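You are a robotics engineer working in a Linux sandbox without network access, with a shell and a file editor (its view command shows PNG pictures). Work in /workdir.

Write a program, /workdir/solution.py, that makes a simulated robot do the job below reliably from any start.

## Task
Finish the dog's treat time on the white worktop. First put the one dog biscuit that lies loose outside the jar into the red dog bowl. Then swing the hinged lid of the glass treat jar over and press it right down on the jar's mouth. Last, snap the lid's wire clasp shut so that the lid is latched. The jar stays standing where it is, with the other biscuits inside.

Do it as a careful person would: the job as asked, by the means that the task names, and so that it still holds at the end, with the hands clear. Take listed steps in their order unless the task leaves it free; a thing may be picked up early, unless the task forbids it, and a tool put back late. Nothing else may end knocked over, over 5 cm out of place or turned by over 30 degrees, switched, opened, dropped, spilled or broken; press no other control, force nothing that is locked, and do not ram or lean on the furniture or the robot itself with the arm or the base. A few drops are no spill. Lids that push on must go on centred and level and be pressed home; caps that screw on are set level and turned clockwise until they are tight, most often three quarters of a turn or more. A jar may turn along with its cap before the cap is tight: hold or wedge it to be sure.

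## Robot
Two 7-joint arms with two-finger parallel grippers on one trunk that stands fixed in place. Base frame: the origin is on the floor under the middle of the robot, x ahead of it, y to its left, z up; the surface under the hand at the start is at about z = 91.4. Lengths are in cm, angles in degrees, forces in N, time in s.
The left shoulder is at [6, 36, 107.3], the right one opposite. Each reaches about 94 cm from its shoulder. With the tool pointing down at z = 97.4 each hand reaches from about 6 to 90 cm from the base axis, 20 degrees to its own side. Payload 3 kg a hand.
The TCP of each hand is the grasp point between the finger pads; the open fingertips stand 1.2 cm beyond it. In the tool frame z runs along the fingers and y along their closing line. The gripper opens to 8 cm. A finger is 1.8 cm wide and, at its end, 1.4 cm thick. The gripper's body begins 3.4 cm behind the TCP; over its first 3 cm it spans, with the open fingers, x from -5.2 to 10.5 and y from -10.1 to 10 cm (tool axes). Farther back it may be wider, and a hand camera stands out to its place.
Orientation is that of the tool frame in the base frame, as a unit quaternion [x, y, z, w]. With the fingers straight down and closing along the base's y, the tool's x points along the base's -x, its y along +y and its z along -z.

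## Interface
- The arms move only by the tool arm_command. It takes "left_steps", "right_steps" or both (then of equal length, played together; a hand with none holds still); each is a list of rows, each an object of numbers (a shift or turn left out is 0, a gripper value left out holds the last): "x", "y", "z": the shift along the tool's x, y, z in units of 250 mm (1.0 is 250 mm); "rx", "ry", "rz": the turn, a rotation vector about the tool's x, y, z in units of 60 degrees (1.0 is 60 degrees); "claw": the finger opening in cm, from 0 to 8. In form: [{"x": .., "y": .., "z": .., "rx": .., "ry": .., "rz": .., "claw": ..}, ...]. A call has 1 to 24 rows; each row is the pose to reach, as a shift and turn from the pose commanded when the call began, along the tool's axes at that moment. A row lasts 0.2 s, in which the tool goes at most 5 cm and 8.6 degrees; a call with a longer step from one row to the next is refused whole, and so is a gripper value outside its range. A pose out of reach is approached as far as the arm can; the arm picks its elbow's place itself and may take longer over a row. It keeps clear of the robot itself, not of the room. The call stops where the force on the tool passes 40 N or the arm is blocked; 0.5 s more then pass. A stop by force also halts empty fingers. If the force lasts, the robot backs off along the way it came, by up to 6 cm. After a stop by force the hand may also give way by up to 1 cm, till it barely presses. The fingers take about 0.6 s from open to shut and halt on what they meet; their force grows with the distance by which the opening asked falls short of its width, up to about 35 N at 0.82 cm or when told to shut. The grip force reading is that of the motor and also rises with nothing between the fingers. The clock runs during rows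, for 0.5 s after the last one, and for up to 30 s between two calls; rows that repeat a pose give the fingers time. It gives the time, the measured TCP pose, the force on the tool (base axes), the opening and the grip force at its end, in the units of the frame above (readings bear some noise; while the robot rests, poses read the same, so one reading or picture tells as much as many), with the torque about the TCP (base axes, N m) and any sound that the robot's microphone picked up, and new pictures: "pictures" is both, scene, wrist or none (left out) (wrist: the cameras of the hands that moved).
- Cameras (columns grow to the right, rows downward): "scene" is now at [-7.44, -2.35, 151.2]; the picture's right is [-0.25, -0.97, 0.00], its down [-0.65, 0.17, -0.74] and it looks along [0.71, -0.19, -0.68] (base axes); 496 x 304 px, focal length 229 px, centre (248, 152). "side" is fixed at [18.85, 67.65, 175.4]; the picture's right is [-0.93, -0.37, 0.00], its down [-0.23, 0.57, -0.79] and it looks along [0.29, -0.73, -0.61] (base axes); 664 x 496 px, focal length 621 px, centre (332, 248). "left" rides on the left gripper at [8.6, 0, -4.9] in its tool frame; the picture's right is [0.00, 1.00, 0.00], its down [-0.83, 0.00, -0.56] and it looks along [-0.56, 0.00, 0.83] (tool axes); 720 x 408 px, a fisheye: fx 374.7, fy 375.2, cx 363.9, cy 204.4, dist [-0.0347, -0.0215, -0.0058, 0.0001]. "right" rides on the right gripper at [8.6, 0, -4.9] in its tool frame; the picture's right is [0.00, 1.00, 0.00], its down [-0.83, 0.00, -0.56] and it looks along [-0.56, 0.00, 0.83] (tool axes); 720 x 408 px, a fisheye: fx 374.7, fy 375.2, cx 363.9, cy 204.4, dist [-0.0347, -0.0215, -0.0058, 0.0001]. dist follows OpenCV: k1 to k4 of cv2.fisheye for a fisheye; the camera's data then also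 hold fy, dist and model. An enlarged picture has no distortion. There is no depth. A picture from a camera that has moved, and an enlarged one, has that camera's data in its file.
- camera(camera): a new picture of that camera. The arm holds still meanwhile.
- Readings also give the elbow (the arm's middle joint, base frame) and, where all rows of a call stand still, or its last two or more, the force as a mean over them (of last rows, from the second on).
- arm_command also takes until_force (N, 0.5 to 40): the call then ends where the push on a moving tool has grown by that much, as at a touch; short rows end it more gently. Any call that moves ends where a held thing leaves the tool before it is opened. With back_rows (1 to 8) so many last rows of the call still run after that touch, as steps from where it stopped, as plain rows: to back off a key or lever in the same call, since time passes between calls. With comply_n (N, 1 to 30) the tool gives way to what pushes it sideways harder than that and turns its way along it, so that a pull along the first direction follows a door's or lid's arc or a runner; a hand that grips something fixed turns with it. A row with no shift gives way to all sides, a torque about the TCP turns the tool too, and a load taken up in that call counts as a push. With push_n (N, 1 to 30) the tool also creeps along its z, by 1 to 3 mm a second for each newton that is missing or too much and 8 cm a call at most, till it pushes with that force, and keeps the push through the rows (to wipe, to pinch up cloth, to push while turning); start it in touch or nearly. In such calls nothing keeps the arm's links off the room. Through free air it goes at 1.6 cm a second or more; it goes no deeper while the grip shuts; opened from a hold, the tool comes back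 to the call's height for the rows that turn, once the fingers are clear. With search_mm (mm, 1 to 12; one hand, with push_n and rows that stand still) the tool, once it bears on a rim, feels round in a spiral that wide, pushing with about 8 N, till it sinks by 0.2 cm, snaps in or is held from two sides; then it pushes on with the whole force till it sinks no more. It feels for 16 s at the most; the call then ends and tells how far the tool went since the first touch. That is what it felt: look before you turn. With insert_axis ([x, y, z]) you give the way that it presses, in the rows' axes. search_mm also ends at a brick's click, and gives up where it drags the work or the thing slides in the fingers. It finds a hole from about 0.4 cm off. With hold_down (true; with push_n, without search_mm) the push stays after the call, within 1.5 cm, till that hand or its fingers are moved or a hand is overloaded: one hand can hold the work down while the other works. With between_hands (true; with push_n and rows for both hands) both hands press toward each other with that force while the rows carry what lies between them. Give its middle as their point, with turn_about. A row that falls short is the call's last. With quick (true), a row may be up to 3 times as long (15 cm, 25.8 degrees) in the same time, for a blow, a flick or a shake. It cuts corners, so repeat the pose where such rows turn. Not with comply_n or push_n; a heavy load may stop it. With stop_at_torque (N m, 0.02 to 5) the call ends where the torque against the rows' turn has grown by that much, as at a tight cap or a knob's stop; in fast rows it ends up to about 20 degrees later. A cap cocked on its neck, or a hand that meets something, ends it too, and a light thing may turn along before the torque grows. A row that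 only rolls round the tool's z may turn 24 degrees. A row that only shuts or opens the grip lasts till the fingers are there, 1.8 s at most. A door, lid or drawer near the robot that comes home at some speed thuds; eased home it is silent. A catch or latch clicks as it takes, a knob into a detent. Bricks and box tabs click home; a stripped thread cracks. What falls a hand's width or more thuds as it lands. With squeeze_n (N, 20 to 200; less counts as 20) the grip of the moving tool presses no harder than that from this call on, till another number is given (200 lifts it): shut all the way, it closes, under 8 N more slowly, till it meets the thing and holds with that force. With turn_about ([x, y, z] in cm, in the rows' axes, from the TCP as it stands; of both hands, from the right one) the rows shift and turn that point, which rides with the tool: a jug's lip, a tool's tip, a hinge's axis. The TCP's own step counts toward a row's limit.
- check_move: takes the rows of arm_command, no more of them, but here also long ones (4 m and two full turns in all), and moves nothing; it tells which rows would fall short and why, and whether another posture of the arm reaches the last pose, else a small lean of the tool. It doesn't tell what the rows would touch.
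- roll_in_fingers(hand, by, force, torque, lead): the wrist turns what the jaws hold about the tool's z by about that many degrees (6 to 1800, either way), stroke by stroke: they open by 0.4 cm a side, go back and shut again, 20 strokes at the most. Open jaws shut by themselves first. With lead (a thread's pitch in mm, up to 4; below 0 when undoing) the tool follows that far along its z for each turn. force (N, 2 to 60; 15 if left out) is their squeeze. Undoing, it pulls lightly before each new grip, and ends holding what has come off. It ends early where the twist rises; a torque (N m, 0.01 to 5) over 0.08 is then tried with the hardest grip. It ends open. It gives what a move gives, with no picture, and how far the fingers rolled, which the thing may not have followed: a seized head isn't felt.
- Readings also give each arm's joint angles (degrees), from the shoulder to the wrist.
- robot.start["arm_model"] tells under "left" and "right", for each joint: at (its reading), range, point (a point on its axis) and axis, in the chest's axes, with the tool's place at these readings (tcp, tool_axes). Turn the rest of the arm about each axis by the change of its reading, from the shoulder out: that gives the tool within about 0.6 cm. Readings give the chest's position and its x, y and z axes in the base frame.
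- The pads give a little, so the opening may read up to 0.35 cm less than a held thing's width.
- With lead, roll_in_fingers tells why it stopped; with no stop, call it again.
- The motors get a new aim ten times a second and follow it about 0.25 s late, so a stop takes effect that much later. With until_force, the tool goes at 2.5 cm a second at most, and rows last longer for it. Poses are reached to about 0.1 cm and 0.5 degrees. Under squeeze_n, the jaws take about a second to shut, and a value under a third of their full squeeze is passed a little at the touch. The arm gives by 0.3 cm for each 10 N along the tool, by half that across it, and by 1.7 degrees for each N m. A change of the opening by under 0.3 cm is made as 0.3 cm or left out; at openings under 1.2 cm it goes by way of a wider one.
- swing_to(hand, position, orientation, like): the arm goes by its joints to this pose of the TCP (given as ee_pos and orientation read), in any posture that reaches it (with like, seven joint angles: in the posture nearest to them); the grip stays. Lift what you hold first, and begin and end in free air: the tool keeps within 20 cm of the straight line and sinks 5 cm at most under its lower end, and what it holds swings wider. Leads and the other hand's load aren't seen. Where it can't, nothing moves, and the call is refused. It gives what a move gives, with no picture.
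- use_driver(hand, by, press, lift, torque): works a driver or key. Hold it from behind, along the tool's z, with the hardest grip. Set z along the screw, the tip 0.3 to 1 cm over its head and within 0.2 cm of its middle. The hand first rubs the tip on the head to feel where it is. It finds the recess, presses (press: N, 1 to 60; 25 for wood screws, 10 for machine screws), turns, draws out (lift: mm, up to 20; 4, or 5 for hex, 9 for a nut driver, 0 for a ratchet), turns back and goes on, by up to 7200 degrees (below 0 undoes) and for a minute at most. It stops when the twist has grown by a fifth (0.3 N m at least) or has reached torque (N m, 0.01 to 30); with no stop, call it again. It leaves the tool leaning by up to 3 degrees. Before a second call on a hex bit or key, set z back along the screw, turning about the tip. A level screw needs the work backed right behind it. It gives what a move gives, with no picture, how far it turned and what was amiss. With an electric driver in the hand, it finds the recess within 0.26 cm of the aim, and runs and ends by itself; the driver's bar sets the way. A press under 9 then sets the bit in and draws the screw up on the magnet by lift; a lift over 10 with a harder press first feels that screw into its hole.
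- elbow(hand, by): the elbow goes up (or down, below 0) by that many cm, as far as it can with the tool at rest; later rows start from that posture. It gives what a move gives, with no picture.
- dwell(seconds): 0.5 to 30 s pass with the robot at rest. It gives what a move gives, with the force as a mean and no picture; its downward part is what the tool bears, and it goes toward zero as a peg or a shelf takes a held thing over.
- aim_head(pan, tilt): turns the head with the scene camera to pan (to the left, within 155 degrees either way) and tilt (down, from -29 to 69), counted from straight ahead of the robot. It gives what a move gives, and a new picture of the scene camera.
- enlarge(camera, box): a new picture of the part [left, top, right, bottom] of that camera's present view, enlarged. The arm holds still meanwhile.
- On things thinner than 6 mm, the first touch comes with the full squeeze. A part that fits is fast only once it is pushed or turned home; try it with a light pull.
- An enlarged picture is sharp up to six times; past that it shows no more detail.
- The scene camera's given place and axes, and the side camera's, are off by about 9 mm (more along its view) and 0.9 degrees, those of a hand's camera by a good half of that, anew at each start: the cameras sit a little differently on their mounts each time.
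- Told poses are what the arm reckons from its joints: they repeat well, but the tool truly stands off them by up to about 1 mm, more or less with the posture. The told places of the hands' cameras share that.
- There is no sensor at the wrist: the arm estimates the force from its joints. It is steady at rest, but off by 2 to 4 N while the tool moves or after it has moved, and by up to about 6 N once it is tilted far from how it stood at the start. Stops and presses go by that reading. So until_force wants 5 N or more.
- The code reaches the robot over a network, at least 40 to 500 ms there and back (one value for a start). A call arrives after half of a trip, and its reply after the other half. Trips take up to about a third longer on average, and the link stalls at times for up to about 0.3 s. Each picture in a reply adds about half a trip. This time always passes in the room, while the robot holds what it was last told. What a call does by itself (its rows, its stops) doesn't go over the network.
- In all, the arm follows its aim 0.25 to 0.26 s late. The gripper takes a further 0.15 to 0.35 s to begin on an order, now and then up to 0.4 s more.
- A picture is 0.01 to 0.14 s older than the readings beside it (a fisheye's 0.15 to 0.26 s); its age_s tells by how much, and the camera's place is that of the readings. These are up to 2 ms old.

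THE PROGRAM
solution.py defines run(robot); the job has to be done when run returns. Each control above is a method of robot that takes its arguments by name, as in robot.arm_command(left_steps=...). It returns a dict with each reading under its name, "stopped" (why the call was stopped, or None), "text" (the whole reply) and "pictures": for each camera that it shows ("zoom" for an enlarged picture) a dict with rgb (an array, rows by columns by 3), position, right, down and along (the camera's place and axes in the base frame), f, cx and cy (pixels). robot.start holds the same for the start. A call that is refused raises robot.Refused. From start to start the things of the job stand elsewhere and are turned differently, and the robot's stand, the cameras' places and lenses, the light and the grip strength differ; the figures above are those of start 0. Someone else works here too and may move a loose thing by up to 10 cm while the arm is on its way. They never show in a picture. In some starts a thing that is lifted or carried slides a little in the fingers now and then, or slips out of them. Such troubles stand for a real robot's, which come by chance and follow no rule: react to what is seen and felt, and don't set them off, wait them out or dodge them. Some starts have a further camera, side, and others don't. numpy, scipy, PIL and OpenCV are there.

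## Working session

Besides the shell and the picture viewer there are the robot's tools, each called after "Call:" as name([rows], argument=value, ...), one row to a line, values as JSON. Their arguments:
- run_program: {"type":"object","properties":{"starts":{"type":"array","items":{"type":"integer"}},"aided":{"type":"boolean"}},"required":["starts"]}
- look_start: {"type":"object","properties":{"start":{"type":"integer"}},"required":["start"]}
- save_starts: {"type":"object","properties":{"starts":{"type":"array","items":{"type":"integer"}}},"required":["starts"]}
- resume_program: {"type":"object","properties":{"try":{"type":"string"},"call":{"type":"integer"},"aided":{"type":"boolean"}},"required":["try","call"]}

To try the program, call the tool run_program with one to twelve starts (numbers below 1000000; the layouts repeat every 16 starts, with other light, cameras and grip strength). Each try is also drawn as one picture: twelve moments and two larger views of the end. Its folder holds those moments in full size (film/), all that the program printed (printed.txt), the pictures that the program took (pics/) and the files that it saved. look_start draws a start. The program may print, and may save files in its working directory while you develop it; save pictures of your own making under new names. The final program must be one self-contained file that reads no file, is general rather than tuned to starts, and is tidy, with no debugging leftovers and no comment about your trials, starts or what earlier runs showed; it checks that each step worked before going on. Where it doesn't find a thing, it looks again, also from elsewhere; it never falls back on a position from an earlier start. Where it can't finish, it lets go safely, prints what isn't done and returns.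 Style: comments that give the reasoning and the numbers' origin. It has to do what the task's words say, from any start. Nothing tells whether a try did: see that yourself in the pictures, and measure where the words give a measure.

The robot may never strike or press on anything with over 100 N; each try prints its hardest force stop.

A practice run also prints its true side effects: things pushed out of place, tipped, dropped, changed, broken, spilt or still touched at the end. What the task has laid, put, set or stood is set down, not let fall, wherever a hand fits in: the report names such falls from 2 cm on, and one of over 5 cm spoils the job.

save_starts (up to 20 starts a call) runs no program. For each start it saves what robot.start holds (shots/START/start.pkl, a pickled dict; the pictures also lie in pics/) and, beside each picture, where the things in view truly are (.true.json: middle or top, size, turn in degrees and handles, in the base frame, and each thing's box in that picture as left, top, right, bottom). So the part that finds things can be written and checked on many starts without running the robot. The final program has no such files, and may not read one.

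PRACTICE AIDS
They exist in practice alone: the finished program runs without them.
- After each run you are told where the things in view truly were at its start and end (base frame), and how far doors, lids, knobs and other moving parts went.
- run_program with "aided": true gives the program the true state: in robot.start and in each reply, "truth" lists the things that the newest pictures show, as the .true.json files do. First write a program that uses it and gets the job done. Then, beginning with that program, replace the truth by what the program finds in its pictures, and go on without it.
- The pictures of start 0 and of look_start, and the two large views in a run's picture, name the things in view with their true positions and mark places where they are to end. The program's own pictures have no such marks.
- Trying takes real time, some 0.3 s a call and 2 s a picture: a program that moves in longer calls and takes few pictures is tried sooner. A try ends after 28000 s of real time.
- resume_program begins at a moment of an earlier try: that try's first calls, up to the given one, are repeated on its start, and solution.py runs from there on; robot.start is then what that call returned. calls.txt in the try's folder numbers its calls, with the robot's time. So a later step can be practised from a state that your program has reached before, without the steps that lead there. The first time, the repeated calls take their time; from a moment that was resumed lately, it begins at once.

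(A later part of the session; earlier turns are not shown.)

```bash
cd /workdir && cat -n dev/final.py | sed -n 1,420p
```

```text
     1	"""The dog's treat time: loose biscuit into the red bowl, jar lid over and down, clasp shut.
     2	
     3	Lengths are in cm, angles in degrees and forces in N, all in the robot's base frame. The
     4	constants give the sizes and colours of things; where things stand is read from pictures.
     5	"""
     6	import copy
     7	from collections import namedtuple
     8	
     9	import cv2
    10	import numpy as np
    11	from scipy import ndimage
    12	from scipy.optimize import least_squares
    13	from scipy.spatial.transform import Rotation
    14	
    15	UP = np.array([0.0, 0.0, 1.0])
    16	
    17	# From the robot's description (hand figures in tool axes).
    18	WORKTOP = 91.4
    19	FINGERTIP = 1.2
    20	HAND_CAMERA = np.array([8.6, 0.0, -4.9])
    21	# The underside of the hand's body is a 20 cm bar, with the camera standing out at one side.
    22	HAND_UNDERSIDE = ([[x, y, -3.4] for x in (-3.2, 3.2) for y in (-10, -5, 0, 5, 10)]
    23	                  + [[7.0, 0, -3.4], [10.5, 0, -3.4]])
    24	# N per cm by which a hand is sent into something rigid: arm and finger drive in series.
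    25	STIFFNESS = 20.0
    26	
    27	# Measured sizes of the biscuit and the bowl.
    28	BISCUIT_LENGTH, BISCUIT_WIDTH, BISCUIT_HEIGHT = 4.1, 3.1, 1.3
    29	BOWL_RINGS = ((0.9, 8.9), (5.3, 7.8))  # height and radius of its red foot and of its rim
    30	BOWL_FLOOR, BOWL_HEIGHT = 1.0, 5.5
    31	GRIP_HEIGHT = FINGERTIP + 0.35  # of the TCP: the fingertips stay just off the worktop
    32	CARRY_HEIGHT = 10.0             # clears the bowl's rim, and the camera sees most of the bowl
    33	
    34	# Measured sizes of the jar. Its mouth slants down from the hinge towards the clasp.
    35	JAR_RADIUS = 8.6
    36	HINGE_HEIGHT = 23.5
    37	MOUTH_SLANT = 28.0
    38	LID_OPEN = 151.0                          # where the lid rests when swung back
    39	GASKET_ALONG, GASKET_ABOVE = 5.45, -0.09  # middle of the dark disc under the lid, from the hinge
    40	GASKET_RADIUS, GASKET_THICKNESS = 4.95, 0.3
    41	LID_RIDGE = (1.9, 0.4)                    # where fingers astride the shut lid's top edge stop
    42	CLASP_PIVOT = np.array([10.18, -4.8])     # with the lid shut; both as (front, up) from the hinge
    43	CLASP_OPEN = 75
    44	
    45	Biscuit = namedtuple("Biscuit", "centre yaw in_bowl")
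    46	Sighting = namedtuple("Sighting", "view chosen pixels normals")
    47	
    48	
    49	class GiveUp(Exception):
    50	    """A step cannot be finished; the text says why."""
    51	
    52	
    53	# ------------------------------------------------------------------------------ geometry
    54	
    55	def polar(angle):
    56	    return np.array([np.cos(np.radians(angle)), np.sin(np.radians(angle))])
    57	
    58	
    59	def orient(heading, pitch):
    60	    """Tool pointing along `heading` and `pitch` below level, closing sideways, camera below."""
    61	    level, down = polar(pitch)
    62	    z = np.r_[level * polar(heading), -down]
    63	    y = np.r_[polar(heading + 90), 0.0]
    64	    return Rotation.from_matrix(np.column_stack([np.cross(y, z), y, z]))
    65	
    66	
    67	def above(place, height, rotation):
    68	    return np.r_[place, WORKTOP + height], rotation
    69	
    70	
    71	def by_tip(point, rotation, edge=0.0):
    72	    """The pose with the fingertips at `point`; `edge` picks a spot across their width."""
    73	    return point - rotation.apply([edge, 0, FINGERTIP]), rotation
    74	
    75	
    76	def by_camera(point, rotation, distance):
    77	    """The pose that shows `point` near the picture's middle, 5 degrees towards the fingers."""
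    78	    return point - rotation.apply(HAND_CAMERA + distance * np.array([-0.49, 0, 0.87])), rotation
    79	
    80	
    81	class Jar:
    82	    """The jar's frame: origin at the hinge, `heading` from the clasp's side to the hinge."""
    83	
    84	    def __init__(self, hinge, heading, lid=LID_OPEN):
    85	        self.hinge, self.heading, self.lid = np.array(hinge, float), heading, lid
    86	        self.front = np.r_[-polar(heading), 0.0]
    87	        self.left = np.r_[polar(heading + 90), 0.0]
    88	        self.gasket = self.on_lid(lid, GASKET_ALONG, GASKET_ABOVE)
    89	
    90	    def at(self, front, up, left=0.0):
    91	        return self.hinge + front * self.front + up * UP + left * self.left
    92	
    93	    def on_lid(self, angle, along, over, left=0.0):
    94	        """A point riding on the lid opened by `angle`: `along` it and `over` its underside."""
    95	        slope = angle - MOUTH_SLANT
    96	        return self.at(*(along * polar(slope) + over * polar(slope + 90)), left)
    97	
    98	    def tool(self, turn, pitch):
    99	        return orient(self.heading + turn, pitch)
   100	
   101	
   102	class View:
   103	    """A picture with its camera's model."""
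   104	
   105	    def __init__(self, picture, camera):
   106	        self.camera = camera
   107	        self.rgb = np.asarray(picture["rgb"])
   108	        self.position = np.array(picture["position"], float)
   109	        self.axes = np.array([picture["right"], picture["down"], picture["along"]], float)
   110	        self.focal = np.array([picture["f"], picture.get("fy", picture["f"])], float)
   111	        self.centre = np.array([picture["cx"], picture["cy"]], float)
   112	        self.dist = picture["dist"] if picture.get("model") == "fisheye" else None
   113	
   114	    def _bend(self, angle):
   115	        return 1 + sum(k * angle ** (2 * i + 2) for i, k in enumerate(self.dist))
   116	
   117	    def project(self, points):
   118	        q = (np.asarray(points, float) - self.position) @ self.axes.T
   119	        if self.dist is None:
   120	            return self.centre + self.focal * q[..., :2] / np.maximum(q[..., 2:], 1e-3)
   121	        radius = np.maximum(np.linalg.norm(q[..., :2], axis=-1, keepdims=True), 1e-9)
   122	        # The lens polynomial folds back beyond the picture's corners, at about 1.35 rad.
   123	        angle = np.minimum(np.arctan2(radius, q[..., 2:]), 1.35)
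   124	        return self.centre + self.focal * q[..., :2] / radius * angle * self._bend(angle)
   125	
   126	    def rays(self, pixels):
   127	        q = (np.asarray(pixels, float) - self.centre) / self.focal
   128	        radius = np.maximum(np.linalg.norm(q, axis=-1, keepdims=True), 1e-9)
   129	        angle = np.arctan(radius)
   130	        if self.dist is not None:
   131	            for _ in range(8):
   132	                angle = radius / self._bend(np.minimum(angle, 1.35))
   133	        return np.concatenate([q / radius * np.sin(angle), np.cos(angle)], -1) @ self.axes
   134	
   135	    def on_level(self, pixels, height):
   136	        """x and y at which the pixels' rays pass `height` over the worktop."""
   137	        rays = self.rays(pixels)
   138	        length = (WORKTOP + height - self.position[2]) / np.minimum(rays[..., 2:], -1e-3)
   139	        return (self.position + rays * length)[..., :2]
   140	
   141	    def scale(self, point):
   142	        """Pixels per cm at `point`."""
   143	        return np.linalg.norm(self.project(point + self.axes[0]) - self.project(point))
   144	
   145	    def inside(self, pixels, margin=0):
   146	        size = np.array(self.rgb.shape[1::-1])
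   147	        return np.all((pixels >= margin) & (pixels <= size - 1 - margin), axis=-1)
   148	
   149	    def remounted(self, shift, turn):
   150	        """The same picture, from a camera that sits a little off on its mount."""
   151	        view = copy.copy(self)
   152	        view.position = self.position + shift @ self.axes
   153	        view.axes = Rotation.from_rotvec(turn, degrees=True).as_matrix() @ self.axes
   154	        return view
   155	
   156	
   157	# ---------------------------------------------------------------- finding things by colour
   158	
   159	def colour_masks(view):
   160	    """Masks of baked, red and neutral pixels, and the brightness.
   161	
   162	    Log ratios of the channels don't change with the light. The room is mostly grey, so their
   163	    median is the camera's cast. Less that, biscuits have red/green 0.23 and green/blue 0.34,
   164	    and the bowl 0.95 and 0.1; the limits lie about half way to grey.
   165	    """
   166	    log = np.log(cv2.GaussianBlur(view.rgb.astype(np.float32), (0, 0), 0.8) + 4)
   167	    tint, bright = -np.diff(log, axis=2), np.exp(log.mean(2))
   168	    grey = (bright > 45) & (bright < 240) & (np.abs(tint).max(2) < 0.3)
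   169	    if grey.any():
   170	        tint -= np.median(tint[grey], axis=0)
   171	    reddish, yellowish = tint[..., 0], tint[..., 1]
   172	    baked = (reddish > 0.08) & (reddish < 0.5) & (yellowish > 0.16) & (bright > 28)
   173	    red = (reddish > 0.5) & (np.abs(yellowish) < 0.35) & (bright > 15)
   174	    return baked, red, np.hypot(reddish, yellowish) < 0.13, bright
   175	
   176	
   177	def outlines(mask, gap=3):
   178	    """Outer outlines of a mask's patches, without specks and with gaps of `gap` px closed."""
   179	    mask = cv2.morphologyEx(mask.astype(np.uint8), cv2.MORPH_OPEN, np.ones((3, 3)))
   180	    mask = cv2.morphologyEx(mask, cv2.MORPH_CLOSE, np.ones((gap, gap)))
   181	    found = cv2.findContours(mask, cv2.RETR_EXTERNAL, cv2.CHAIN_APPROX_NONE)[0]
   182	    return [outline[:, 0].astype(np.float32) for outline in found if len(outline) >= 12]
   183	
   184	
   185	def sample(image, pixels):
   186	    return ndimage.map_coordinates(image, pixels.T[::-1], order=0, mode="nearest")
   187	
   188	
   189	def footprint(view, outline):
   190	    """Centre, yaw, length and width of a biscuit, from how far its outline reaches all round."""
   191	    angles = np.arange(0, 360, 10)
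   192	    ways = polar(angles).T
   193	    points, ray = view.on_level(outline, BISCUIT_HEIGHT / 2), view.rays(outline.mean(0))
   194	    # A slanting view adds the side wall (0.4 cm each way, as its edges are rounded), and an
   195	    # outline runs half a pixel inside its patch.
   196	    reach = (points @ ways.T).max(0) - 0.4 * np.abs(ways @ ray[:2] / ray[2])
   197	    reach += 0.5 / view.scale(np.r_[points.mean(0), WORKTOP])
   198	    widths = reach + np.roll(reach, len(ways) // 2)
   199	    cosine, sine = polar(2 * angles) @ widths
   200	    yaw = np.degrees(np.arctan2(sine, cosine)) / 2
   201	    length, width = np.interp([yaw, yaw + 90], angles, widths, period=360)
   202	    return 2 * reach @ ways / len(ways), yaw, length, width
   203	
   204	
   205	def find_biscuit(view, jar):
   206	    """The loose biscuit: a compact baked patch of its size, on the worktop or in the bowl."""
   207	    baked, red, neutral, bright = colour_masks(view)
   208	    best, least = None, 2.4  # cm of misfit; a mount's error alone makes up to 1.5 from close by
   209	    for outline in outlines(baked):
   210	        middle = outline.mean(0)
   211	        if view.rays(middle)[2] > -0.3:  # too flat a look to be at the worktop within reach
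   212	            continue
   213	        # The other biscuits fill the jar's lower half: skip whatever is seen through that.
   214	        sight = [view.on_level(middle, height) for height in (0, 4, 8, 12)]
   215	        if np.linalg.norm(sight - jar.hinge[:2], axis=1).min() < JAR_RADIUS:
   216	            continue
   217	        centre, yaw, length, width = footprint(view, outline)
   218	        # Glints on brass or leather have the same hue, but a dark or brown surround.
   219	        core, near, far = (middle + size * (outline - middle) for size in (0.5, 1.5, 1.8))
   220	        white = sample(neutral, far) & (sample(bright, far) > 0.7 * np.median(sample(bright, core)))
   221	        in_red = sample(red, near)
   222	        dents = 1 - cv2.contourArea(outline) / max(cv2.contourArea(cv2.convexHull(outline)), 1)
   223	        misfit = (abs(length - BISCUIT_LENGTH) + abs(width - BISCUIT_WIDTH)
   224	                  + 2 * np.mean(~(white | in_red)) + 5 * dents)
   225	        if misfit < least:
   226	            best, least = Biscuit(centre, yaw, in_red.mean() > 0.75), misfit
   227	    return best
   228	
   229	
   230	def still_there(view, biscuit):
   231	    """Whether the middle of the biscuit's place is still baked in colour, whatever lies behind."""
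   232	    spots = biscuit.centre + 0.7 * polar(np.arange(0, 360, 30)).T
   233	    pixels = view.project([[x, y, WORKTOP + BISCUIT_HEIGHT / 2] for x, y in spots])
   234	    return sample(colour_masks(view)[0], pixels).mean() > 0.7
   235	
   236	
   237	def find_bowl(view):
   238	    """The bowl's centre, from a fit of its foot and rim to a red outline, hidden in part or not."""
   239	    for outline in sorted(outlines(colour_masks(view)[1]), key=cv2.contourArea, reverse=True)[:2]:
   240	        rough = view.on_level(outline, 3)
   241	        outline = outline[view.inside(outline, 3)]
   242	        if len(outline) < 30:
   243	            continue
   244	        rings = [(view.on_level(outline, height), radius) for height, radius in BOWL_RINGS]
   245	
   246	        def gaps(centre):
   247	            return np.min([np.linalg.norm(p - centre, axis=1) - radius for p, radius in rings], 0)
   248	
   249	        fit = least_squares(gaps, (rough.min(0) + rough.max(0)) / 2, loss="cauchy", f_scale=0.4)
   250	        # A short arc fits anywhere: the outline must agree over nearly half of the way round.
   251	        x, y = (view.on_level(outline[np.abs(fit.fun) < 1.0], 3) - fit.x).T
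   252	        if len(set(np.degrees(np.arctan2(y, x)) // 10)) >= 16:
   253	            return fit.x
   254	    return None
   255	
   256	
   257	# ------------------------------------------------------------- finding the jar by its gasket
   258	# Glass and bare metal hardly show, but the open lid bares a dark disc of known size, whose
   259	# outline gives the hinge's place and direction.
   260	
   261	def gasket_outline(jar, eye):
   262	    """72 points on the gasket's edge as seen from `eye`."""
   263	    cosine, sine = polar(np.arange(0, 360, 5))
   264	    along, over = (jar.on_lid(jar.lid, *unit) - jar.hinge for unit in ((1, 0), (0, 1)))
   265	    outward = np.outer(cosine, along) + np.outer(sine, jar.left)
   266	    wall_shows = outward @ (eye - jar.gasket) > GASKET_RADIUS
   267	    return jar.gasket + GASKET_RADIUS * outward + GASKET_THICKNESS * np.outer(wall_shows, over)
   268	
   269	
   270	def pixel_outline(view, jar):
   271	    """The gasket's edge in the picture, and its outward normals there."""
   272	    pixels = view.project(gasket_outline(jar, view.position))
   273	    tangents = np.roll(pixels, 2, axis=0) - np.roll(pixels, -2, axis=0)
   274	    normals = tangents[:, ::-1] * [1, -1] / (np.linalg.norm(tangents, axis=1, keepdims=True) + 1e-9)
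   275	    return pixels, normals * np.sign(np.sum(normals * (pixels - pixels.mean(0))))
   276	
   277	
   278	def log_brightness(view, blur):
   279	    return cv2.GaussianBlur(np.log(view.rgb.mean(2, dtype=np.float32) + 8), (0, 0), blur)
   280	
   281	
   282	def match_gasket(view, guess, reach, turns=(0,), depths=(0,)):
   283	    """Score and jar of the best match within `reach` of `guess`, turned and moved in depth.
   284	
   285	    The score is the share of the edge at which the picture brightens outwards: near 1 for a
   286	    gasket in plain view, about 0.5 for the best that tiles or clutter offer.
   287	    """
   288	    if not view.inside(view.project(guess.gasket)):
   289	        return 0.0, guess
   290	    scale = view.scale(guess.gasket)
   291	    half, blur = int(reach * scale) + 1, max(0.8, 0.1 * scale)
   292	    log = log_brightness(view, blur)
   293	    # Scaled so that a step of 10 % in brightness counts about 0.7 and a strong one 1.
   294	    gx, gy = (np.pad(cv2.Sobel(log, cv2.CV_32F, *order), half) for order in ((1, 0), (0, 1)))
   295	    strength = np.hypot(np.hypot(gx, gy), 0.32 / blur)
   296	    gx, gy = gx / strength, gy / strength
   297	    sight = (guess.gasket - view.position) / np.linalg.norm(guess.gasket - view.position)
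   298	    top, best, shift = 0.0, guess, np.zeros(2)
   299	    for turn in turns:
   300	        turned = Jar(guess.hinge, guess.heading + turn, guess.lid)
   301	        if (turned.on_lid(guess.lid, 0, 1) - turned.hinge) @ sight < 0.25:
   302	            continue  # seen from behind or edge on
   303	        for depth in depths:
   304	            hinge = guess.hinge + guess.gasket - turned.gasket + depth * sight
   305	            jar = Jar(hinge, turned.heading, guess.lid)
   306	            pixels, normals = pixel_outline(view, jar)
   307	            seen = view.inside(pixels)
   308	            score = np.zeros((2 * half + 1, 2 * half + 1), np.float32)
   309	            for (x, y), (nx, ny) in zip(np.rint(pixels[seen]).astype(int), normals[seen].tolist()):
   310	                window = np.s_[y:y + 2 * half + 1, x:x + 2 * half + 1]
   311	                score += gx[window] * nx + gy[window] * ny
   312	            _, peak, _, place = cv2.minMaxLoc(score / len(pixels))
   313	            if peak > top:
   314	                top, best, shift = peak, jar, np.array(place) - half
   315	    distance = np.linalg.norm(best.gasket - view.position)
   316	    gasket = view.position + distance * view.rays(view.project(best.gasket) + shift)
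   317	    return top, Jar(best.hinge + gasket - best.gasket, best.heading, best.lid)
   318	
   319	
   320	def find_jar(view):
   321	    """The jar to within a few cm: a heap of biscuits with the gasket standing over it."""
   322	    for outline in outlines(colour_masks(view)[0], gap=5):
   323	        centre, radius = cv2.minEnclosingCircle(view.on_level(outline, 4).astype(np.float32))
   324	        if 0.5 < radius / JAR_RADIUS < 1.7:
   325	            guess = Jar([*centre, WORKTOP + HINGE_HEIGHT], 0)
   326	            score, jar = match_gasket(view, guess, 9, np.arange(-90, 91, 7.5), range(-9, 10, 3))
   327	            if score > 0.85:
   328	                return Jar([*jar.hinge[:2], guess.hinge[2]], jar.heading)
   329	    return None
   330	
   331	
   332	def trace_gasket(view, jar):
   333	    """The gasket's edge to a fraction of a pixel, sought within 3 mm of where `jar` puts it."""
   334	    pixels, normals = pixel_outline(view, jar)
   335	    steps = np.linspace(-0.3, 0.3, 41) * view.scale(jar.gasket)
   336	    lines = pixels[:, None] + normals[:, None] * steps[:, None]
   337	    levels = ndimage.map_coordinates(log_brightness(view, 1.0), lines.T[::-1], mode="nearest").T
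   338	    rise = np.gradient(levels, steps, axis=1)
   339	    peak = rise.argmax(1)
   340	    # 2.5 % per pixel is clear of the grain; a peak at a line's end is some other edge.
   341	    chosen = (rise.max(1) > 0.025) & (peak > 0) & (peak < len(steps) - 1) & view.inside(pixels, 8)
   342	    return Sighting(view, chosen, (pixels + normals * steps[peak, None])[chosen], normals[chosen])
   343	
   344	
   345	def fit_jar(guess, sightings):
   346	    """The jar that explains all sightings, and the worst share of edge points that it misses.
   347	
   348	    The hand cameras sit some millimetres and half a degree off on their mounts, more than the
   349	    lid allows. Those errors stay the same from view to view, so they are fitted as well, with
   350	    the described tolerances as priors, beside 0.8 mm a view for the arm's own reckoning.
   351	    """
   352	    mount_spread = np.tile([0.3, 0.3, 0.7, 0.3, 0.3, 0.3], 2)
   353	
   354	    def jar_of(x):
   355	        return Jar([x[0], x[1], WORKTOP + HINGE_HEIGHT], x[2])
   356	
   357	    def pixel_errors(x):
   358	        jar, mounts = jar_of(x), {"left": x[3:9], "right": x[9:15]}
   359	        for (view, chosen, pixels, normals), slack in zip(sightings, x[15:].reshape(-1, 3)):
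   360	            view = view.remounted(mounts[view.camera][:3] + slack, mounts[view.camera][3:])
   361	            model = view.project(gasket_outline(jar, view.position)[chosen])
   362	            yield np.sum((model - pixels) * normals, axis=1)
   363	
   364	    def residuals(x, noise):
   365	        errors = np.concatenate(list(pixel_errors(x))) / noise
   366	        softened = np.sign(errors) * np.sqrt(np.log1p(errors ** 2))  # stray edges count little
   367	        return np.r_[softened, x[3:15] / mount_spread, x[15:] / 0.08]
   368	
   369	    x = np.r_[guess.hinge[:2], guess.heading, np.zeros(12 + 3 * len(sightings))]
   370	    for noise in (3.0, 0.7):  # px: first wide enough to draw in every view, then as traced
   371	        x = least_squares(residuals, x, args=(noise,), max_nfev=30).x
   372	    return jar_of(x), max(np.mean(np.abs(errors) > 2) for errors in pixel_errors(x))
   373	
   374	
   375	# ------------------------------------------------------------------------------- the robot
   376	
   377	class Arms:
   378	    """Moves the hands through poses, each a (position, Rotation), and keeps the last readings."""
   379	
   380	    def __init__(self, robot):
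   381	        self.robot, self.state, self.clicks = robot, robot.start, 0
   382	
   383	    def pose(self, hand):
   384	        return (np.array(self.state[hand + "_ee_pos"]),
   385	                Rotation.from_quat(self.state[hand + "_orientation"]))
   386	
   387	    def force(self, hand):
   388	        return np.array(self.state[hand + "_contact_force"])
   389	
   390	    def look(self, camera):
   391	        return View(self.robot.camera(camera=camera)["pictures"][camera], camera)
   392	
   393	    def send(self, rows, **options):
   394	        """One call with rows for each hand; tells whether it ran to its end."""
   395	        steps = {hand + "_steps": rows[hand] for hand in rows}
   396	        self.state = self.robot.arm_command(**steps, **options)
   397	        self.clicks += "click" in str(self.state.get("heard"))
   398	        return not self.state["stopped"]
   399	
   400	    def row(self, hand, position, rotation, claw=None):
   401	        """A pose as arm_command takes it: from the hand's, in units of 25 cm and 60 degrees."""
   402	        start, back = self.pose(hand)[0], self.pose(hand)[1].inv()
   403	        values = np.r_[back.apply(position - start) / 25,
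   404	                       (back * rotation).as_rotvec(degrees=True) / 60]
   405	        row = dict(zip(("x", "y", "z", "rx", "ry", "rz"), values.tolist()))
   406	        return row if claw is None else {**row, "claw": claw}
   407	
   408	    def follow(self, paths, step=3.5, claw=None, **options):
   409	        """Plays the hands' paths together, in rows of at most `step` cm and 7 degrees."""
   410	        dense = {hand: [self.pose(hand)] for hand in paths}
   411	        for goals in zip(*paths.values()):
   412	            legs = [(position - poses[-1][0], (poses[-1][1].inv() * rotation).as_rotvec())
   413	                    for poses, (position, rotation) in zip(dense.values(), goals)]
   414	            count = 1 + int(max(max(np.linalg.norm(shift) / step,
   415	                                    np.degrees(np.linalg.norm(turn)) / 7) for shift, turn in legs))
   416	            for poses, (shift, turn) in zip(dense.values(), legs):
   417	                position, rotation = poses[-1]
   418	                poses += [(position + share * shift, rotation * Rotation.from_rotvec(share * turn))
   419	                          for share in np.arange(1, count + 1) / count]
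   420	        for first in range(1, max(map(len, dense.values())), 24):
```

```bash
cd /workdir && cat -n dev/final.py | sed -n 420,900p; cat dev/debug.py; cat dev/summ.py
```

```text
   420	        for first in range(1, max(map(len, dense.values())), 24):
   421	            rows = {hand: [self.row(hand, *pose, claw) for pose in dense[hand][first:first + 24]]
   422	                    for hand in paths}
   423	            if not self.send(rows, **options):
   424	                return False
   425	        return True
   426	
   427	    def try_move(self, hand, *poses, **options):
   428	        """Tells whether the hand got through `poses` unstopped, and to within 1 cm of the last."""
   429	        return (self.follow({hand: poses}, **options)
   430	                and np.linalg.norm(self.pose(hand)[0] - poses[-1][0]) < 1.0)
   431	
   432	    def move(self, hand, *poses, **options):
   433	        if not self.try_move(hand, *poses, **options):
   434	            raise GiveUp(f"the {hand} hand did not get where it had to ({self.state['stopped']})")
   435	
   436	    def nudge(self, shifts, count=1):
   437	        """Shifts the hands from where they were last sent, so that a push is kept or built on."""
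   438	        rows = {}
   439	        for hand, shift in shifts.items():
   440	            position, rotation = self.pose(hand)
   441	            rows[hand] = [self.row(hand, position + share * shift, rotation)
   442	                          for share in np.arange(1, count + 1) / count]
   443	        return self.send(rows)
   444	
   445	    def rise(self, hand, height, **options):
   446	        position, rotation = self.pose(hand)
   447	        height = max(height, position[2] - WORKTOP)
   448	        return self.try_move(hand, above(position[:2], height, rotation), **options)
   449	
   450	
   451	def lookouts(arms):
   452	    """Views of the worktop: as the cameras stand, then from other angles and places."""
   453	    yield arms.look("scene")
   454	    yield arms.look("right")
   455	    arms.rise("right", 16)
   456	    for y, pitch, pan in ((-30, 90, 0), (-5, 90, -30), (-10, 65, 25)):
   457	        arms.try_move("right", above((32, y), 32, orient(0, pitch)))
   458	        yield arms.look("right")
   459	        yield View(arms.robot.aim_head(pan=pan, tilt=40)["pictures"]["scene"], "scene")
   460	
   461	
   462	def search(arms, finder, name):
   463	    for view in lookouts(arms):
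   464	        found = finder(view)
   465	        if found is not None:
   466	            return found
   467	    raise GiveUp(f"{name} is nowhere to be seen")
   468	
   469	
   470	# ------------------------------------------------------------------ step 1: biscuit into bowl
   471	
   472	def choose_grip(biscuit, jar, bowl):
   473	    """Rotation and opening for a grip: upright and across the biscuit's width if there is room.
   474	
   475	    The hand's body comes down to 5 cm over the worktop, lower than the bowl's rim. Close to the
   476	    bowl or the jar it therefore turns and leans away; the pads then square the biscuit up.
   477	    """
   478	    # The jar gets 4 cm more, as it stands as high as the wrist, which is thicker than the hand.
   479	    obstacles = ((bowl, BOWL_RINGS[1][1], BOWL_HEIGHT),
   480	                 (jar.hinge[:2], JAR_RADIUS + 4, HINGE_HEIGHT))
   481	
   482	    def cost(grip):
   483	        turn, pitch = grip
   484	        hand = orient(biscuit.yaw + turn, pitch).apply(HAND_UNDERSIDE)
   485	        hand += np.r_[biscuit.centre, GRIP_HEIGHT]
   486	        # 2.5 cm to the side covers the cameras' errors; heights are known six times as well.
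   487	        room = min(np.maximum(np.linalg.norm(hand[:, :2] - centre, axis=1) - radius,
   488	                              6 * (hand[:, 2] - height)).min()
   489	                   for centre, radius, height in obstacles)
   490	        askew, lengthwise = abs(polar(2 * turn)[1]), abs(polar(turn)[1])
   491	        return (max(0, 2.5 - room) + 0.5 * (askew + lengthwise + (pitch != 90))
   492	                + abs(biscuit.yaw + turn) / 1000)
   493	
   494	    # The right wrist's range allows headings from -45 to 160 degrees all over the worktop.
   495	    turns = [turn for turn in range(-135, 256, 15) if -45 <= biscuit.yaw + turn <= 160]
   496	    turn, pitch = min(((turn, pitch) for turn in turns for pitch in (90, 75, 105)), key=cost)
   497	    width = np.abs(polar(turn)) @ [BISCUIT_WIDTH, BISCUIT_LENGTH]
   498	    return orient(biscuit.yaw + turn, pitch), min(width + 3.0, 8.0)  # 1.5 cm a side for errors
   499	
   500	
   501	def holds_biscuit(arms):
   502	    """Whether the shut fingers stand between the biscuit's least and greatest measure apart."""
   503	    diagonal = np.hypot(BISCUIT_LENGTH, BISCUIT_WIDTH)
   504	    return BISCUIT_HEIGHT - 0.5 < arms.state["right_width"] < diagonal
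   505	
   506	
   507	def pick_biscuit(arms, biscuit, jar, bowl):
   508	    """Tells whether the biscuit was gripped. It may be moved, so each stage down looks anew."""
   509	    # Down first and then across, so that the wrist passes under the other hand.
   510	    if arms.pose("right")[0][2] > WORKTOP + 25:
   511	        arms.move("right", above((35, -20), 22, orient(0, 90)))
   512	    for height in (16, 8, 8, 8):
   513	        rotation, claw = choose_grip(biscuit, jar, bowl)
   514	        if not arms.try_move("right", above(biscuit.centre, height, rotation), claw=claw):
   515	            return False
   516	        view = arms.look("right")
   517	        expected, biscuit = biscuit, find_biscuit(view, jar)
   518	        if biscuit is None or biscuit.in_bowl:
   519	            return False
   520	        if height == 16 and (seen := find_bowl(view)) is not None:
   521	            bowl = seen
   522	        if height == 8 and np.linalg.norm(biscuit.centre - expected.centre) < 1.5:
   523	            break
   524	    else:
   525	        return False
   526	    rotation, claw = choose_grip(biscuit, jar, bowl)
   527	    if not arms.try_move("right", above(biscuit.centre, 6, rotation), claw=claw):
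   528	        return False
   529	    arms.try_move("right", above(biscuit.centre, GRIP_HEIGHT, rotation), step=0.5, until_force=8)
   530	    # Stopped more than 5 mm short, a finger stands on something or would take too little.
   531	    if arms.pose("right")[0][2] > WORKTOP + GRIP_HEIGHT + 0.5:
   532	        return False
   533	    if not still_there(arms.look("right"), biscuit):
   534	        return False
   535	    arms.send({"right": [{"claw": 0.0}]}, squeeze_n=20)  # the gentlest grip on offer
   536	    return holds_biscuit(arms)
   537	
   538	
   539	def carry_to(arms, place):
   540	    """Lifts the biscuit and takes it over `place`, with the hand upright at its present heading."""
   541	    x, y, _ = arms.pose("right")[1].apply([0, 1, 0])
   542	    pose = above(place, CARRY_HEIGHT, orient(np.degrees(np.arctan2(-x, y)), 90))
   543	    return arms.rise("right", CARRY_HEIGHT, step=1.5) and arms.try_move("right", pose, step=2.5)
   544	
   545	
   546	def lower_onto(arms, place, floor):
   547	    """Lowers the biscuit to 1.5 mm over `floor`, or till it touches; tells whether it is down.
   548	
   549	    One that has slid or swung in the fingers touches up to 2.5 cm early, the bowl's rim 4.5 cm.
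   550	    """
   551	    rotation, height = arms.pose("right")[1], floor + GRIP_HEIGHT + 0.15
   552	    arms.try_move("right", above(place, height + 6, rotation))
   553	    arms.try_move("right", above(place, height, rotation), step=0.5, until_force=6)
   554	    return arms.pose("right")[0][2] < WORKTOP + height + 2.8
   555	
   556	
   557	def release(arms):
   558	    arms.send({"right": [{"claw": min(arms.state["right_width"] + 2.0, 8.0)}]})
   559	
   560	
   561	def bring_to_bowl(arms, bowl):
   562	    """Sets the biscuit down in the bowl, once a look from above agrees on where that stands."""
   563	    for _ in range(5):
   564	        arrived = carry_to(arms, bowl)
   565	        if not holds_biscuit(arms):
   566	            return
   567	        expected, bowl = bowl, find_bowl(arms.look("right"))
   568	        if bowl is None:
   569	            bowl = search(arms, find_bowl, "the red bowl")
   570	        elif (arrived and np.linalg.norm(bowl - expected) < 2.5
   571	              and lower_onto(arms, bowl, BOWL_FLOOR)):
   572	            release(arms)
   573	            return
   574	    raise GiveUp("the hand could not be brought down into the bowl")
   575	
   576	
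   577	def serve_biscuit(arms, jar):
   578	    """Goes on till a picture shows the biscuit in the bowl: a miss or slip just starts over."""
   579	    for attempts_left in range(6, -1, -1):
   580	        biscuit = search(arms, lambda view: find_biscuit(view, jar), "the loose biscuit")
   581	        if biscuit.in_bowl:
   582	            return
   583	        if not attempts_left:
   584	            raise GiveUp("the biscuit could not be picked up and held")
   585	        bowl = search(arms, find_bowl, "the red bowl")
   586	        if pick_biscuit(arms, biscuit, jar, bowl):
   587	            source = arms.pose("right")[0][:2]
   588	            try:
   589	                bring_to_bowl(arms, bowl)
   590	            except GiveUp:  # back onto the worktop with it, where it lay
   591	                carry_to(arms, source)
   592	                lower_onto(arms, source, 0)
   593	                release(arms)
   594	                raise
   595	        arms.rise("right", 16, step=1.5)
   596	
   597	
   598	# ---------------------------------------------------------------- step 2: lid over and down
   599	
   600	# Looks at the gasket as (turn from the jar's heading, pitch, distance). They span 100 degrees,
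   601	# which pins down both the distance and the mounts' errors.
   602	LOOKS = {"left": ((-15, 38, 27), (-65, 38, 25)),
   603	         "right": ((-15, 38, 27), (35, 30, 25), (15, 15, 25))}
   604	
   605	
   606	def look_at_gasket(arms, hand, jar, turn, pitch, distance):
   607	    arms.move(hand, by_camera(jar.gasket, jar.tool(turn, pitch), distance))
   608	    return arms.look(hand)
   609	
   610	
   611	def behind_lid(jar, angle, over, left):
   612	    """The left fingers, from the side, 8 cm along the lid and `over` its underside."""
   613	    return by_tip(jar.on_lid(angle, 8, over, left), jar.tool(-90, 15))
   614	
   615	
   616	def under_clasp(jar, angle):
   617	    """The right fingers' upper edge under the clasp, which juts out beyond the lid.
   618	
   619	    As the lid sinks the hand draws out from 12.7 to 13.9 cm and dips, to clear jar and wires.
   620	    """
   621	    share = np.clip((100 - angle) / 110, 0, 1)
   622	    return by_tip(jar.on_lid(angle, 12.7 + 1.2 * share, 0), jar.tool(20, 10 + 10 * share), -0.9)
   623	
   624	
   625	def measure_jar(arms, jar):
   626	    """The jar to about 2 mm, or None. Ends with the left hand waiting beside the lid."""
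   627	    sightings, missed = [], 1.0
   628	    for hand, looks in LOOKS.items():
   629	        for turn, pitch, distance in looks:
   630	            for extra in (0, 6):  # from higher and farther if it does not show at first
   631	                view = look_at_gasket(arms, hand, jar, turn, pitch + extra, distance + extra)
   632	                score, seen = match_gasket(view, jar, 6, range(-15, 16, 3), np.arange(-6, 6.1, 0.8))
   633	                if score > 0.65:
   634	                    sightings.append(trace_gasket(view, seen))
   635	                    jar, missed = fit_jar(seen, sightings)
   636	                    break
   637	        # Half of a view's edge off the fit means a false match, or that the jar was moved.
   638	        if missed > 0.5 or not any(s.view.camera == hand for s in sightings):
   639	            return None
   640	        if hand == "left":
   641	            arms.move("left", by_tip(jar.at(0, 8, 14), jar.tool(-90, 25)),
   642	                      behind_lid(jar, LID_OPEN, 5, 9))
   643	    return jar if len(sightings) >= 3 else None
   644	
   645	
   646	def swing_lid(arms, jar):
   647	    """The left hand tips the lid over, the right one takes it and eases it onto the mouth.
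   648	
   649	    The jar slides under about 3.5 N, so neither hand grips the lid: both only touch it and
   650	    leave it free to follow its hinge. Past about 100 degrees it would slam down by its weight.
   651	    """
   652	    def pushing(angle):
   653	        return behind_lid(jar, angle, 3.4, 2)  # the lid's thickness plus half the shut fingers
   654	
   655	    arms.move("right", under_clasp(jar, 105), step=2)
   656	    arms.move("left", behind_lid(jar, LID_OPEN, 5, 2), step=1, until_force=10)
   657	    arms.move("left", *map(pushing, range(150, 114, -4)))
   658	    angles = range(110, 79, -3)
   659	    if not arms.follow({"left": [pushing(angle) for angle in angles],
   660	                        "right": [under_clasp(jar, angle - 10) for angle in angles]}):
   661	        raise GiveUp("the lid met something on its way over")
   662	    arms.move("left", way_onto_lid(jar)[0])
   663	    # The clasp hangs below the lid's plane, so the lid comes home with the fingers at about
   664	    # -9 degrees: slowest there.
   665	    angles = np.r_[np.arange(67.5, 9, -2.5), np.arange(9, -4, -1), np.arange(-4, -14.1, -0.4)]
   666	    arms.move("right", *(under_clasp(jar, angle) for angle in angles))
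   667	    arms.move("right", by_tip(jar.at(17, -10), jar.tool(12, 22)), before_clasp(jar))
   668	
   669	
   670	def lid_is_up(arms, jar):
   671	    """Whether the gasket still shows at any opening, from where it was last in plain view."""
   672	    view = look_at_gasket(arms, "right", jar, *LOOKS["right"][-1])
   673	    return any(match_gasket(view, Jar(jar.hinge, jar.heading, lid), 1.5)[0] > 0.6
   674	               for lid in np.arange(LID_OPEN, 60, -7))
   675	
   676	
   677	def stand_by(arms):
   678	    """Both hands shut and near the trunk, low enough to go forward under the wall cupboard."""
   679	    arms.move("right", above((35, -25), 30, orient(0, 80)), claw=0.0)
   680	    arms.move("left", above((35, 25), 37, orient(0, 80)), claw=0.0)
   681	
   682	
   683	def shut_lid(arms, jar):
   684	    for attempt in range(3):
   685	        stand_by(arms)
   686	        if attempt:
   687	            jar = search(arms, find_jar, "the jar's open lid")
   688	            stand_by(arms)
   689	        measured = measure_jar(arms, jar)
   690	        if measured is not None:
   691	            swing_lid(arms, measured)
   692	            if not lid_is_up(arms, measured):
   693	                return measured
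   694	    raise GiveUp("the lid still stands open")
   695	
   696	
   697	def way_onto_lid(jar):
   698	    """The left hand's poses from beside the shut lid to 2 cm over its top edge.
   699	
   700	    It rights itself only as it comes down, since an upright wrist has some 5 cm to spare under
   701	    the wall cupboard, and it keeps a lean towards its shoulder, which leaves some reach in hand.
   702	    """
   703	    front, up = LID_RIDGE
   704	    return [by_tip(jar.at(0, 9, 9), jar.tool(-90, 30)),
   705	            by_tip(jar.at(front, 3.5, 6), jar.tool(-90, 55)),
   706	            by_tip(jar.at(front, up + 2), jar.tool(-90, 78))]
   707	
   708	
   709	def press_lid(arms, jar):
   710	    """Presses the lid down with the left fingers astride its top edge, and keeps pressing.
   711	
   712	    That edge lies over the middle of the jar's foot, so 26 N there pins the jar to the worktop,
   713	    and the rear finger can back it up against the push on the clasp.
   714	    """
   715	    way = way_onto_lid(jar)
   716	    arms.move("left", *way, claw=3.0)
   717	    position, rotation = way[-1]
   718	    arms.follow({"left": [(position - 3.6 * UP, rotation)]}, step=0.15, until_force=6)
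   719	    idle = arms.force("left")[2]
   720	    arms.send({"left": [{}] * 10}, push_n=26, insert_axis=rotation.inv().apply(-UP).tolist())
   721	    sunk = position[2] - arms.pose("left")[0][2]
   722	    if abs(sunk - 2) > 0.9 or arms.force("left")[2] - idle < 12:
   723	        raise GiveUp("the fingers did not find the lid lying on the jar's mouth")
   724	
   725	
   726	def leave_lid(arms, jar):
   727	    arms.nudge({"left": (max(arms.force("left")[2], 0) / STIFFNESS + 1) * UP}, 10)
   728	    arms.try_move("left", *reversed(way_onto_lid(jar)))
   729	
   730	
   731	# ----------------------------------------------------------------------- step 3: the clasp
   732	
   733	def before_clasp(jar):
   734	    """The right hand 5 cm in front of the open clasp; turned 12 degrees to spare its wrist."""
   735	    return by_tip(jar.at(19, -5), jar.tool(12, 22))
   736	
   737	
   738	def on_clasp(jar, angle, lever, gap):
   739	    """The right fingertips `lever` from the clasp's pivot and `gap` off its middle plane."""
   740	    facing = angle - MOUTH_SLANT
   741	    place = CLASP_PIVOT + lever * polar(facing - 90) + gap * polar(facing)
   742	    return by_tip(jar.at(*place), jar.tool(12, 22))
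   743	
   744	
   745	def snap_clasp(arms, jar, lever):
   746	    """Folds the clasp down and pushes it home; tells whether it clicked."""
   747	    clicks = arms.clicks
   748	    arms.move("right", before_clasp(jar), on_clasp(jar, CLASP_OPEN + 5, lever, 2.2), step=1.5)
   749	    idle = {hand: arms.force(hand) for hand in ("left", "right")}
   750	    # It swings freely as far as the catch, some 6 degrees short of shut.
   751	    arms.move("right", *(on_clasp(jar, angle, lever, 1.0) for angle in range(CLASP_OPEN, 9, -5)),
   752	              step=0.5)
   753	
   754	    def push(hand):
   755	        return (arms.force(hand) - idle[hand]) @ jar.front
   756	
   757	    # The catch takes up to about 25 N, more than the worktop's friction holds. So the push grows
   758	    # by some 2.5 N a call and the left hand answers it, with four fifths: as that bears 9 cm
   759	    # higher up, an equal force would rock the jar forward.
   760	    inward = 0.12 * (np.cos(0.3) * -jar.front + np.sin(0.3) * UP)
   761	    steps = 0
   762	    while arms.clicks == clicks and push("right") < 32 and steps < 25:
   763	        backing = np.clip((0.8 * push("right") + push("left")) / STIFFNESS, 0, 0.2)
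   764	        steps += 1
   765	        if not arms.nudge({"left": backing * jar.front, "right": inward}):
   766	            break
   767	    # Both ease off together, lest one of them shove the jar.
   768	    arms.nudge({"left": min(push("left"), 0) / STIFFNESS * jar.front, "right": -steps * inward}, 8)
   769	    arms.nudge({"right": -8 * inward}, 5)
   770	    arms.move("right", before_clasp(jar))
   771	    return arms.clicks > clicks
   772	
   773	
   774	def latch(arms, jar):
   775	    # The clasp is about 5 cm long: near its end first, then a little to either side of that.
   776	    if not any(snap_clasp(arms, jar, lever) for lever in (4.3, 4.7, 3.8)):
   777	        raise GiveUp("the clasp did not click")
   778	
   779	
   780	# --------------------------------------------------------------------------------- the job
   781	
   782	def draw_back(arms):
   783	    """Takes each hand 6 cm back along its fingers, unless it is high above things anyway."""
   784	    for hand in ("right", "left"):
   785	        position, rotation = arms.pose(hand)
   786	        if position[2] < WORKTOP + 36:
   787	            arms.try_move(hand, (position - rotation.apply([0, 0, 6]), rotation), step=1.5)
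   788	
   789	
   790	def run(robot):
   791	    arms = Arms(robot)
   792	    to_do = ["put the biscuit into the bowl", "shut the lid", "latch the clasp"]
   793	    try:
   794	        # The left hand waits high and near the trunk, out of the right arm's way. Its camera is
   795	        # nearer to the worktop than the head's and sits truer, so it gets the first look.
   796	        arms.move("left", above((30, 26), 53, orient(-10, 78)))
   797	        jar = find_jar(arms.look("left")) or search(arms, find_jar, "the jar's open lid")
   798	        serve_biscuit(arms, jar)
   799	        to_do.pop(0)
   800	        jar = shut_lid(arms, jar)
   801	        arms.move("right", before_clasp(jar))
   802	        try:
   803	            press_lid(arms, jar)
   804	            to_do.pop(0)
   805	            latch(arms, jar)
   806	        finally:
   807	            leave_lid(arms, jar)
   808	        print("Done: the biscuit is in the bowl, the lid is down and the clasp has clicked.")
   809	    except (GiveUp, robot.Refused) as reason:
   810	        print(f"Not done: {', '.join(to_do)}. Reason: {reason}.")
   811	    draw_back(arms)


import functools as _ft
_log = open('log.txt', 'w')
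_ctx = {}
def _fmt(x):
    if isinstance(x, Jar): return f"Jar({np.round(x.hinge, 2).tolist()},{x.heading:.1f},{x.lid})"
    if isinstance(x, Sighting): return f"Sight({x.chosen.sum()})"
    if isinstance(x, tuple): return '(' + ', '.join(map(_fmt, x)) + ')'
    if isinstance(x, Rotation): return f"h{np.degrees(np.arctan2(-x.as_matrix()[0,1], x.as_matrix()[1,1])):.0f}/{np.degrees(np.arccos(min(1,-x.as_matrix()[2,2]))):.0f}"
    if isinstance(x, (np.ndarray, float, np.floating)): return str(np.round(x, 2).tolist())
    return str(x)
def _wrap(name):
    f = globals()[name]
    def g(*a, **k):
        r = f(*a, **k)
        if name == 'measure_jar' and r is not None: _ctx['jar'] = r
        if not (name == 'match_gasket' and len(a) == 3 and r[0] < 0.4):
            print(name, getattr(a[0], 'camera', ''), _fmt(r), file=_log, flush=True)
        return r
    globals()[name] = g
for _n in 'find_jar find_biscuit find_bowl match_gasket trace_gasket fit_jar choose_grip pick_biscuit lower_onto measure_jar swing_lid lid_is_up press_lid snap_clasp'.split(): _wrap(_n)
_send = Arms.send
def _s(self, rows, **o):
    r = _send(self, rows, **o); st = self.state; out = []
    for h in ('left', 'right'):
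        p, R = self.pose(h); F = self.force(h); j = _ctx.get('jar')
        if j:
            t = p + R.apply([0, 0, 1.2]) - j.hinge
            out += [h[0], np.round([t @ j.front, t[2], t @ j.left], 2).tolist(), np.round([F @ j.front, F[2], F @ j.left], 1).tolist(), st[h + '_width']]
        elif h in rows: out += [h[0], p.round(1).tolist(), F.round(1).tolist(), st[h + '_width']]
    print('   ', st['clock'], '+'.join(h[0] for h in rows), len(next(iter(rows.values()))), *out, st.get('heard') or '', (st['stopped'] or '')[:90],
          *([st['left_joint angles']] if 'push_n' in o else []), file=_log, flush=True)
    return r
Arms.send = _s
import sys,re,glob,json,numpy as np
for d in sys.argv[1:]:
    L=open(d+'/log.txt').read().split('\n'); i=int(d.split('start')[1])%16
    T={t['name']:t for f in glob.glob(f'/workdir/shots/{i}/pics/*.true.json') for t in json.load(open(f))['things']}
    H=np.array(T['treat jar lid']['pivot'][:2])+[.02,.02]; fr=-np.array([.719,.695]); lf=np.array([-.695,.719])
    e=[]
    for l in L:
        m=re.match(r'measure_jar  Jar\(\[(.*?),(.*?),.*?\],(.*?),',l)
        if m: x=np.array([float(m[1]),float(m[2])])-H; e.append((round(float(x@fr),2),round(float(x@lf),2),float(m[3])))
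        elif l.startswith('measure_jar'): e.append(None)
    sc=[float(re.search(r'\((.*?),',l)[1]) for l in L if l.startswith('match_gasket')]
    miss=max([float(l.rsplit(' ',1)[1][:-1]) for l in L if l.startswith('fit_jar')] or [0])
    snap=[l for l in L if ' l+r 1 ' in l]
    F=[[eval(x) for x in re.findall(r'\[.*?\]',l)[:4]] for l in snap]
    peak=max([f[3][0] for f in F] or [0])
    k=[n for n,l in enumerate(L) if l.startswith('press_lid')]
    pr=re.findall(r'\[.*?\]',L[k[0]-1])[:2] if k else None
    stops=[l.split()[0]+':'+l[l.index('stopped'):][8:75] for l in L if 'stopped' in l and 'by as' not in l]
    print(d[5:],'picks',[l.split()[-1] for l in L if l.startswith('pick_')],'grip',[l.split('(')[1][:-1] for l in L if l.startswith('choose')][-1:],'jar',e,'sc',sc,'miss',miss,'press',pr,'steps',len(snap),'peak',peak,[l.split()[-1] for l in L if l.startswith('snap_')],[l.split()[0] for l in L if 'thud' in l],stops)
```

```bash
cd /workdir && cat dev/final.py dev/debug.py > solution.py && python3 -c "import ast;ast.parse(open('solution.py').read())" && ls runs | tail -5
```

```text
012_start98
013_start2
013_start5
014_start11
014_start2
```

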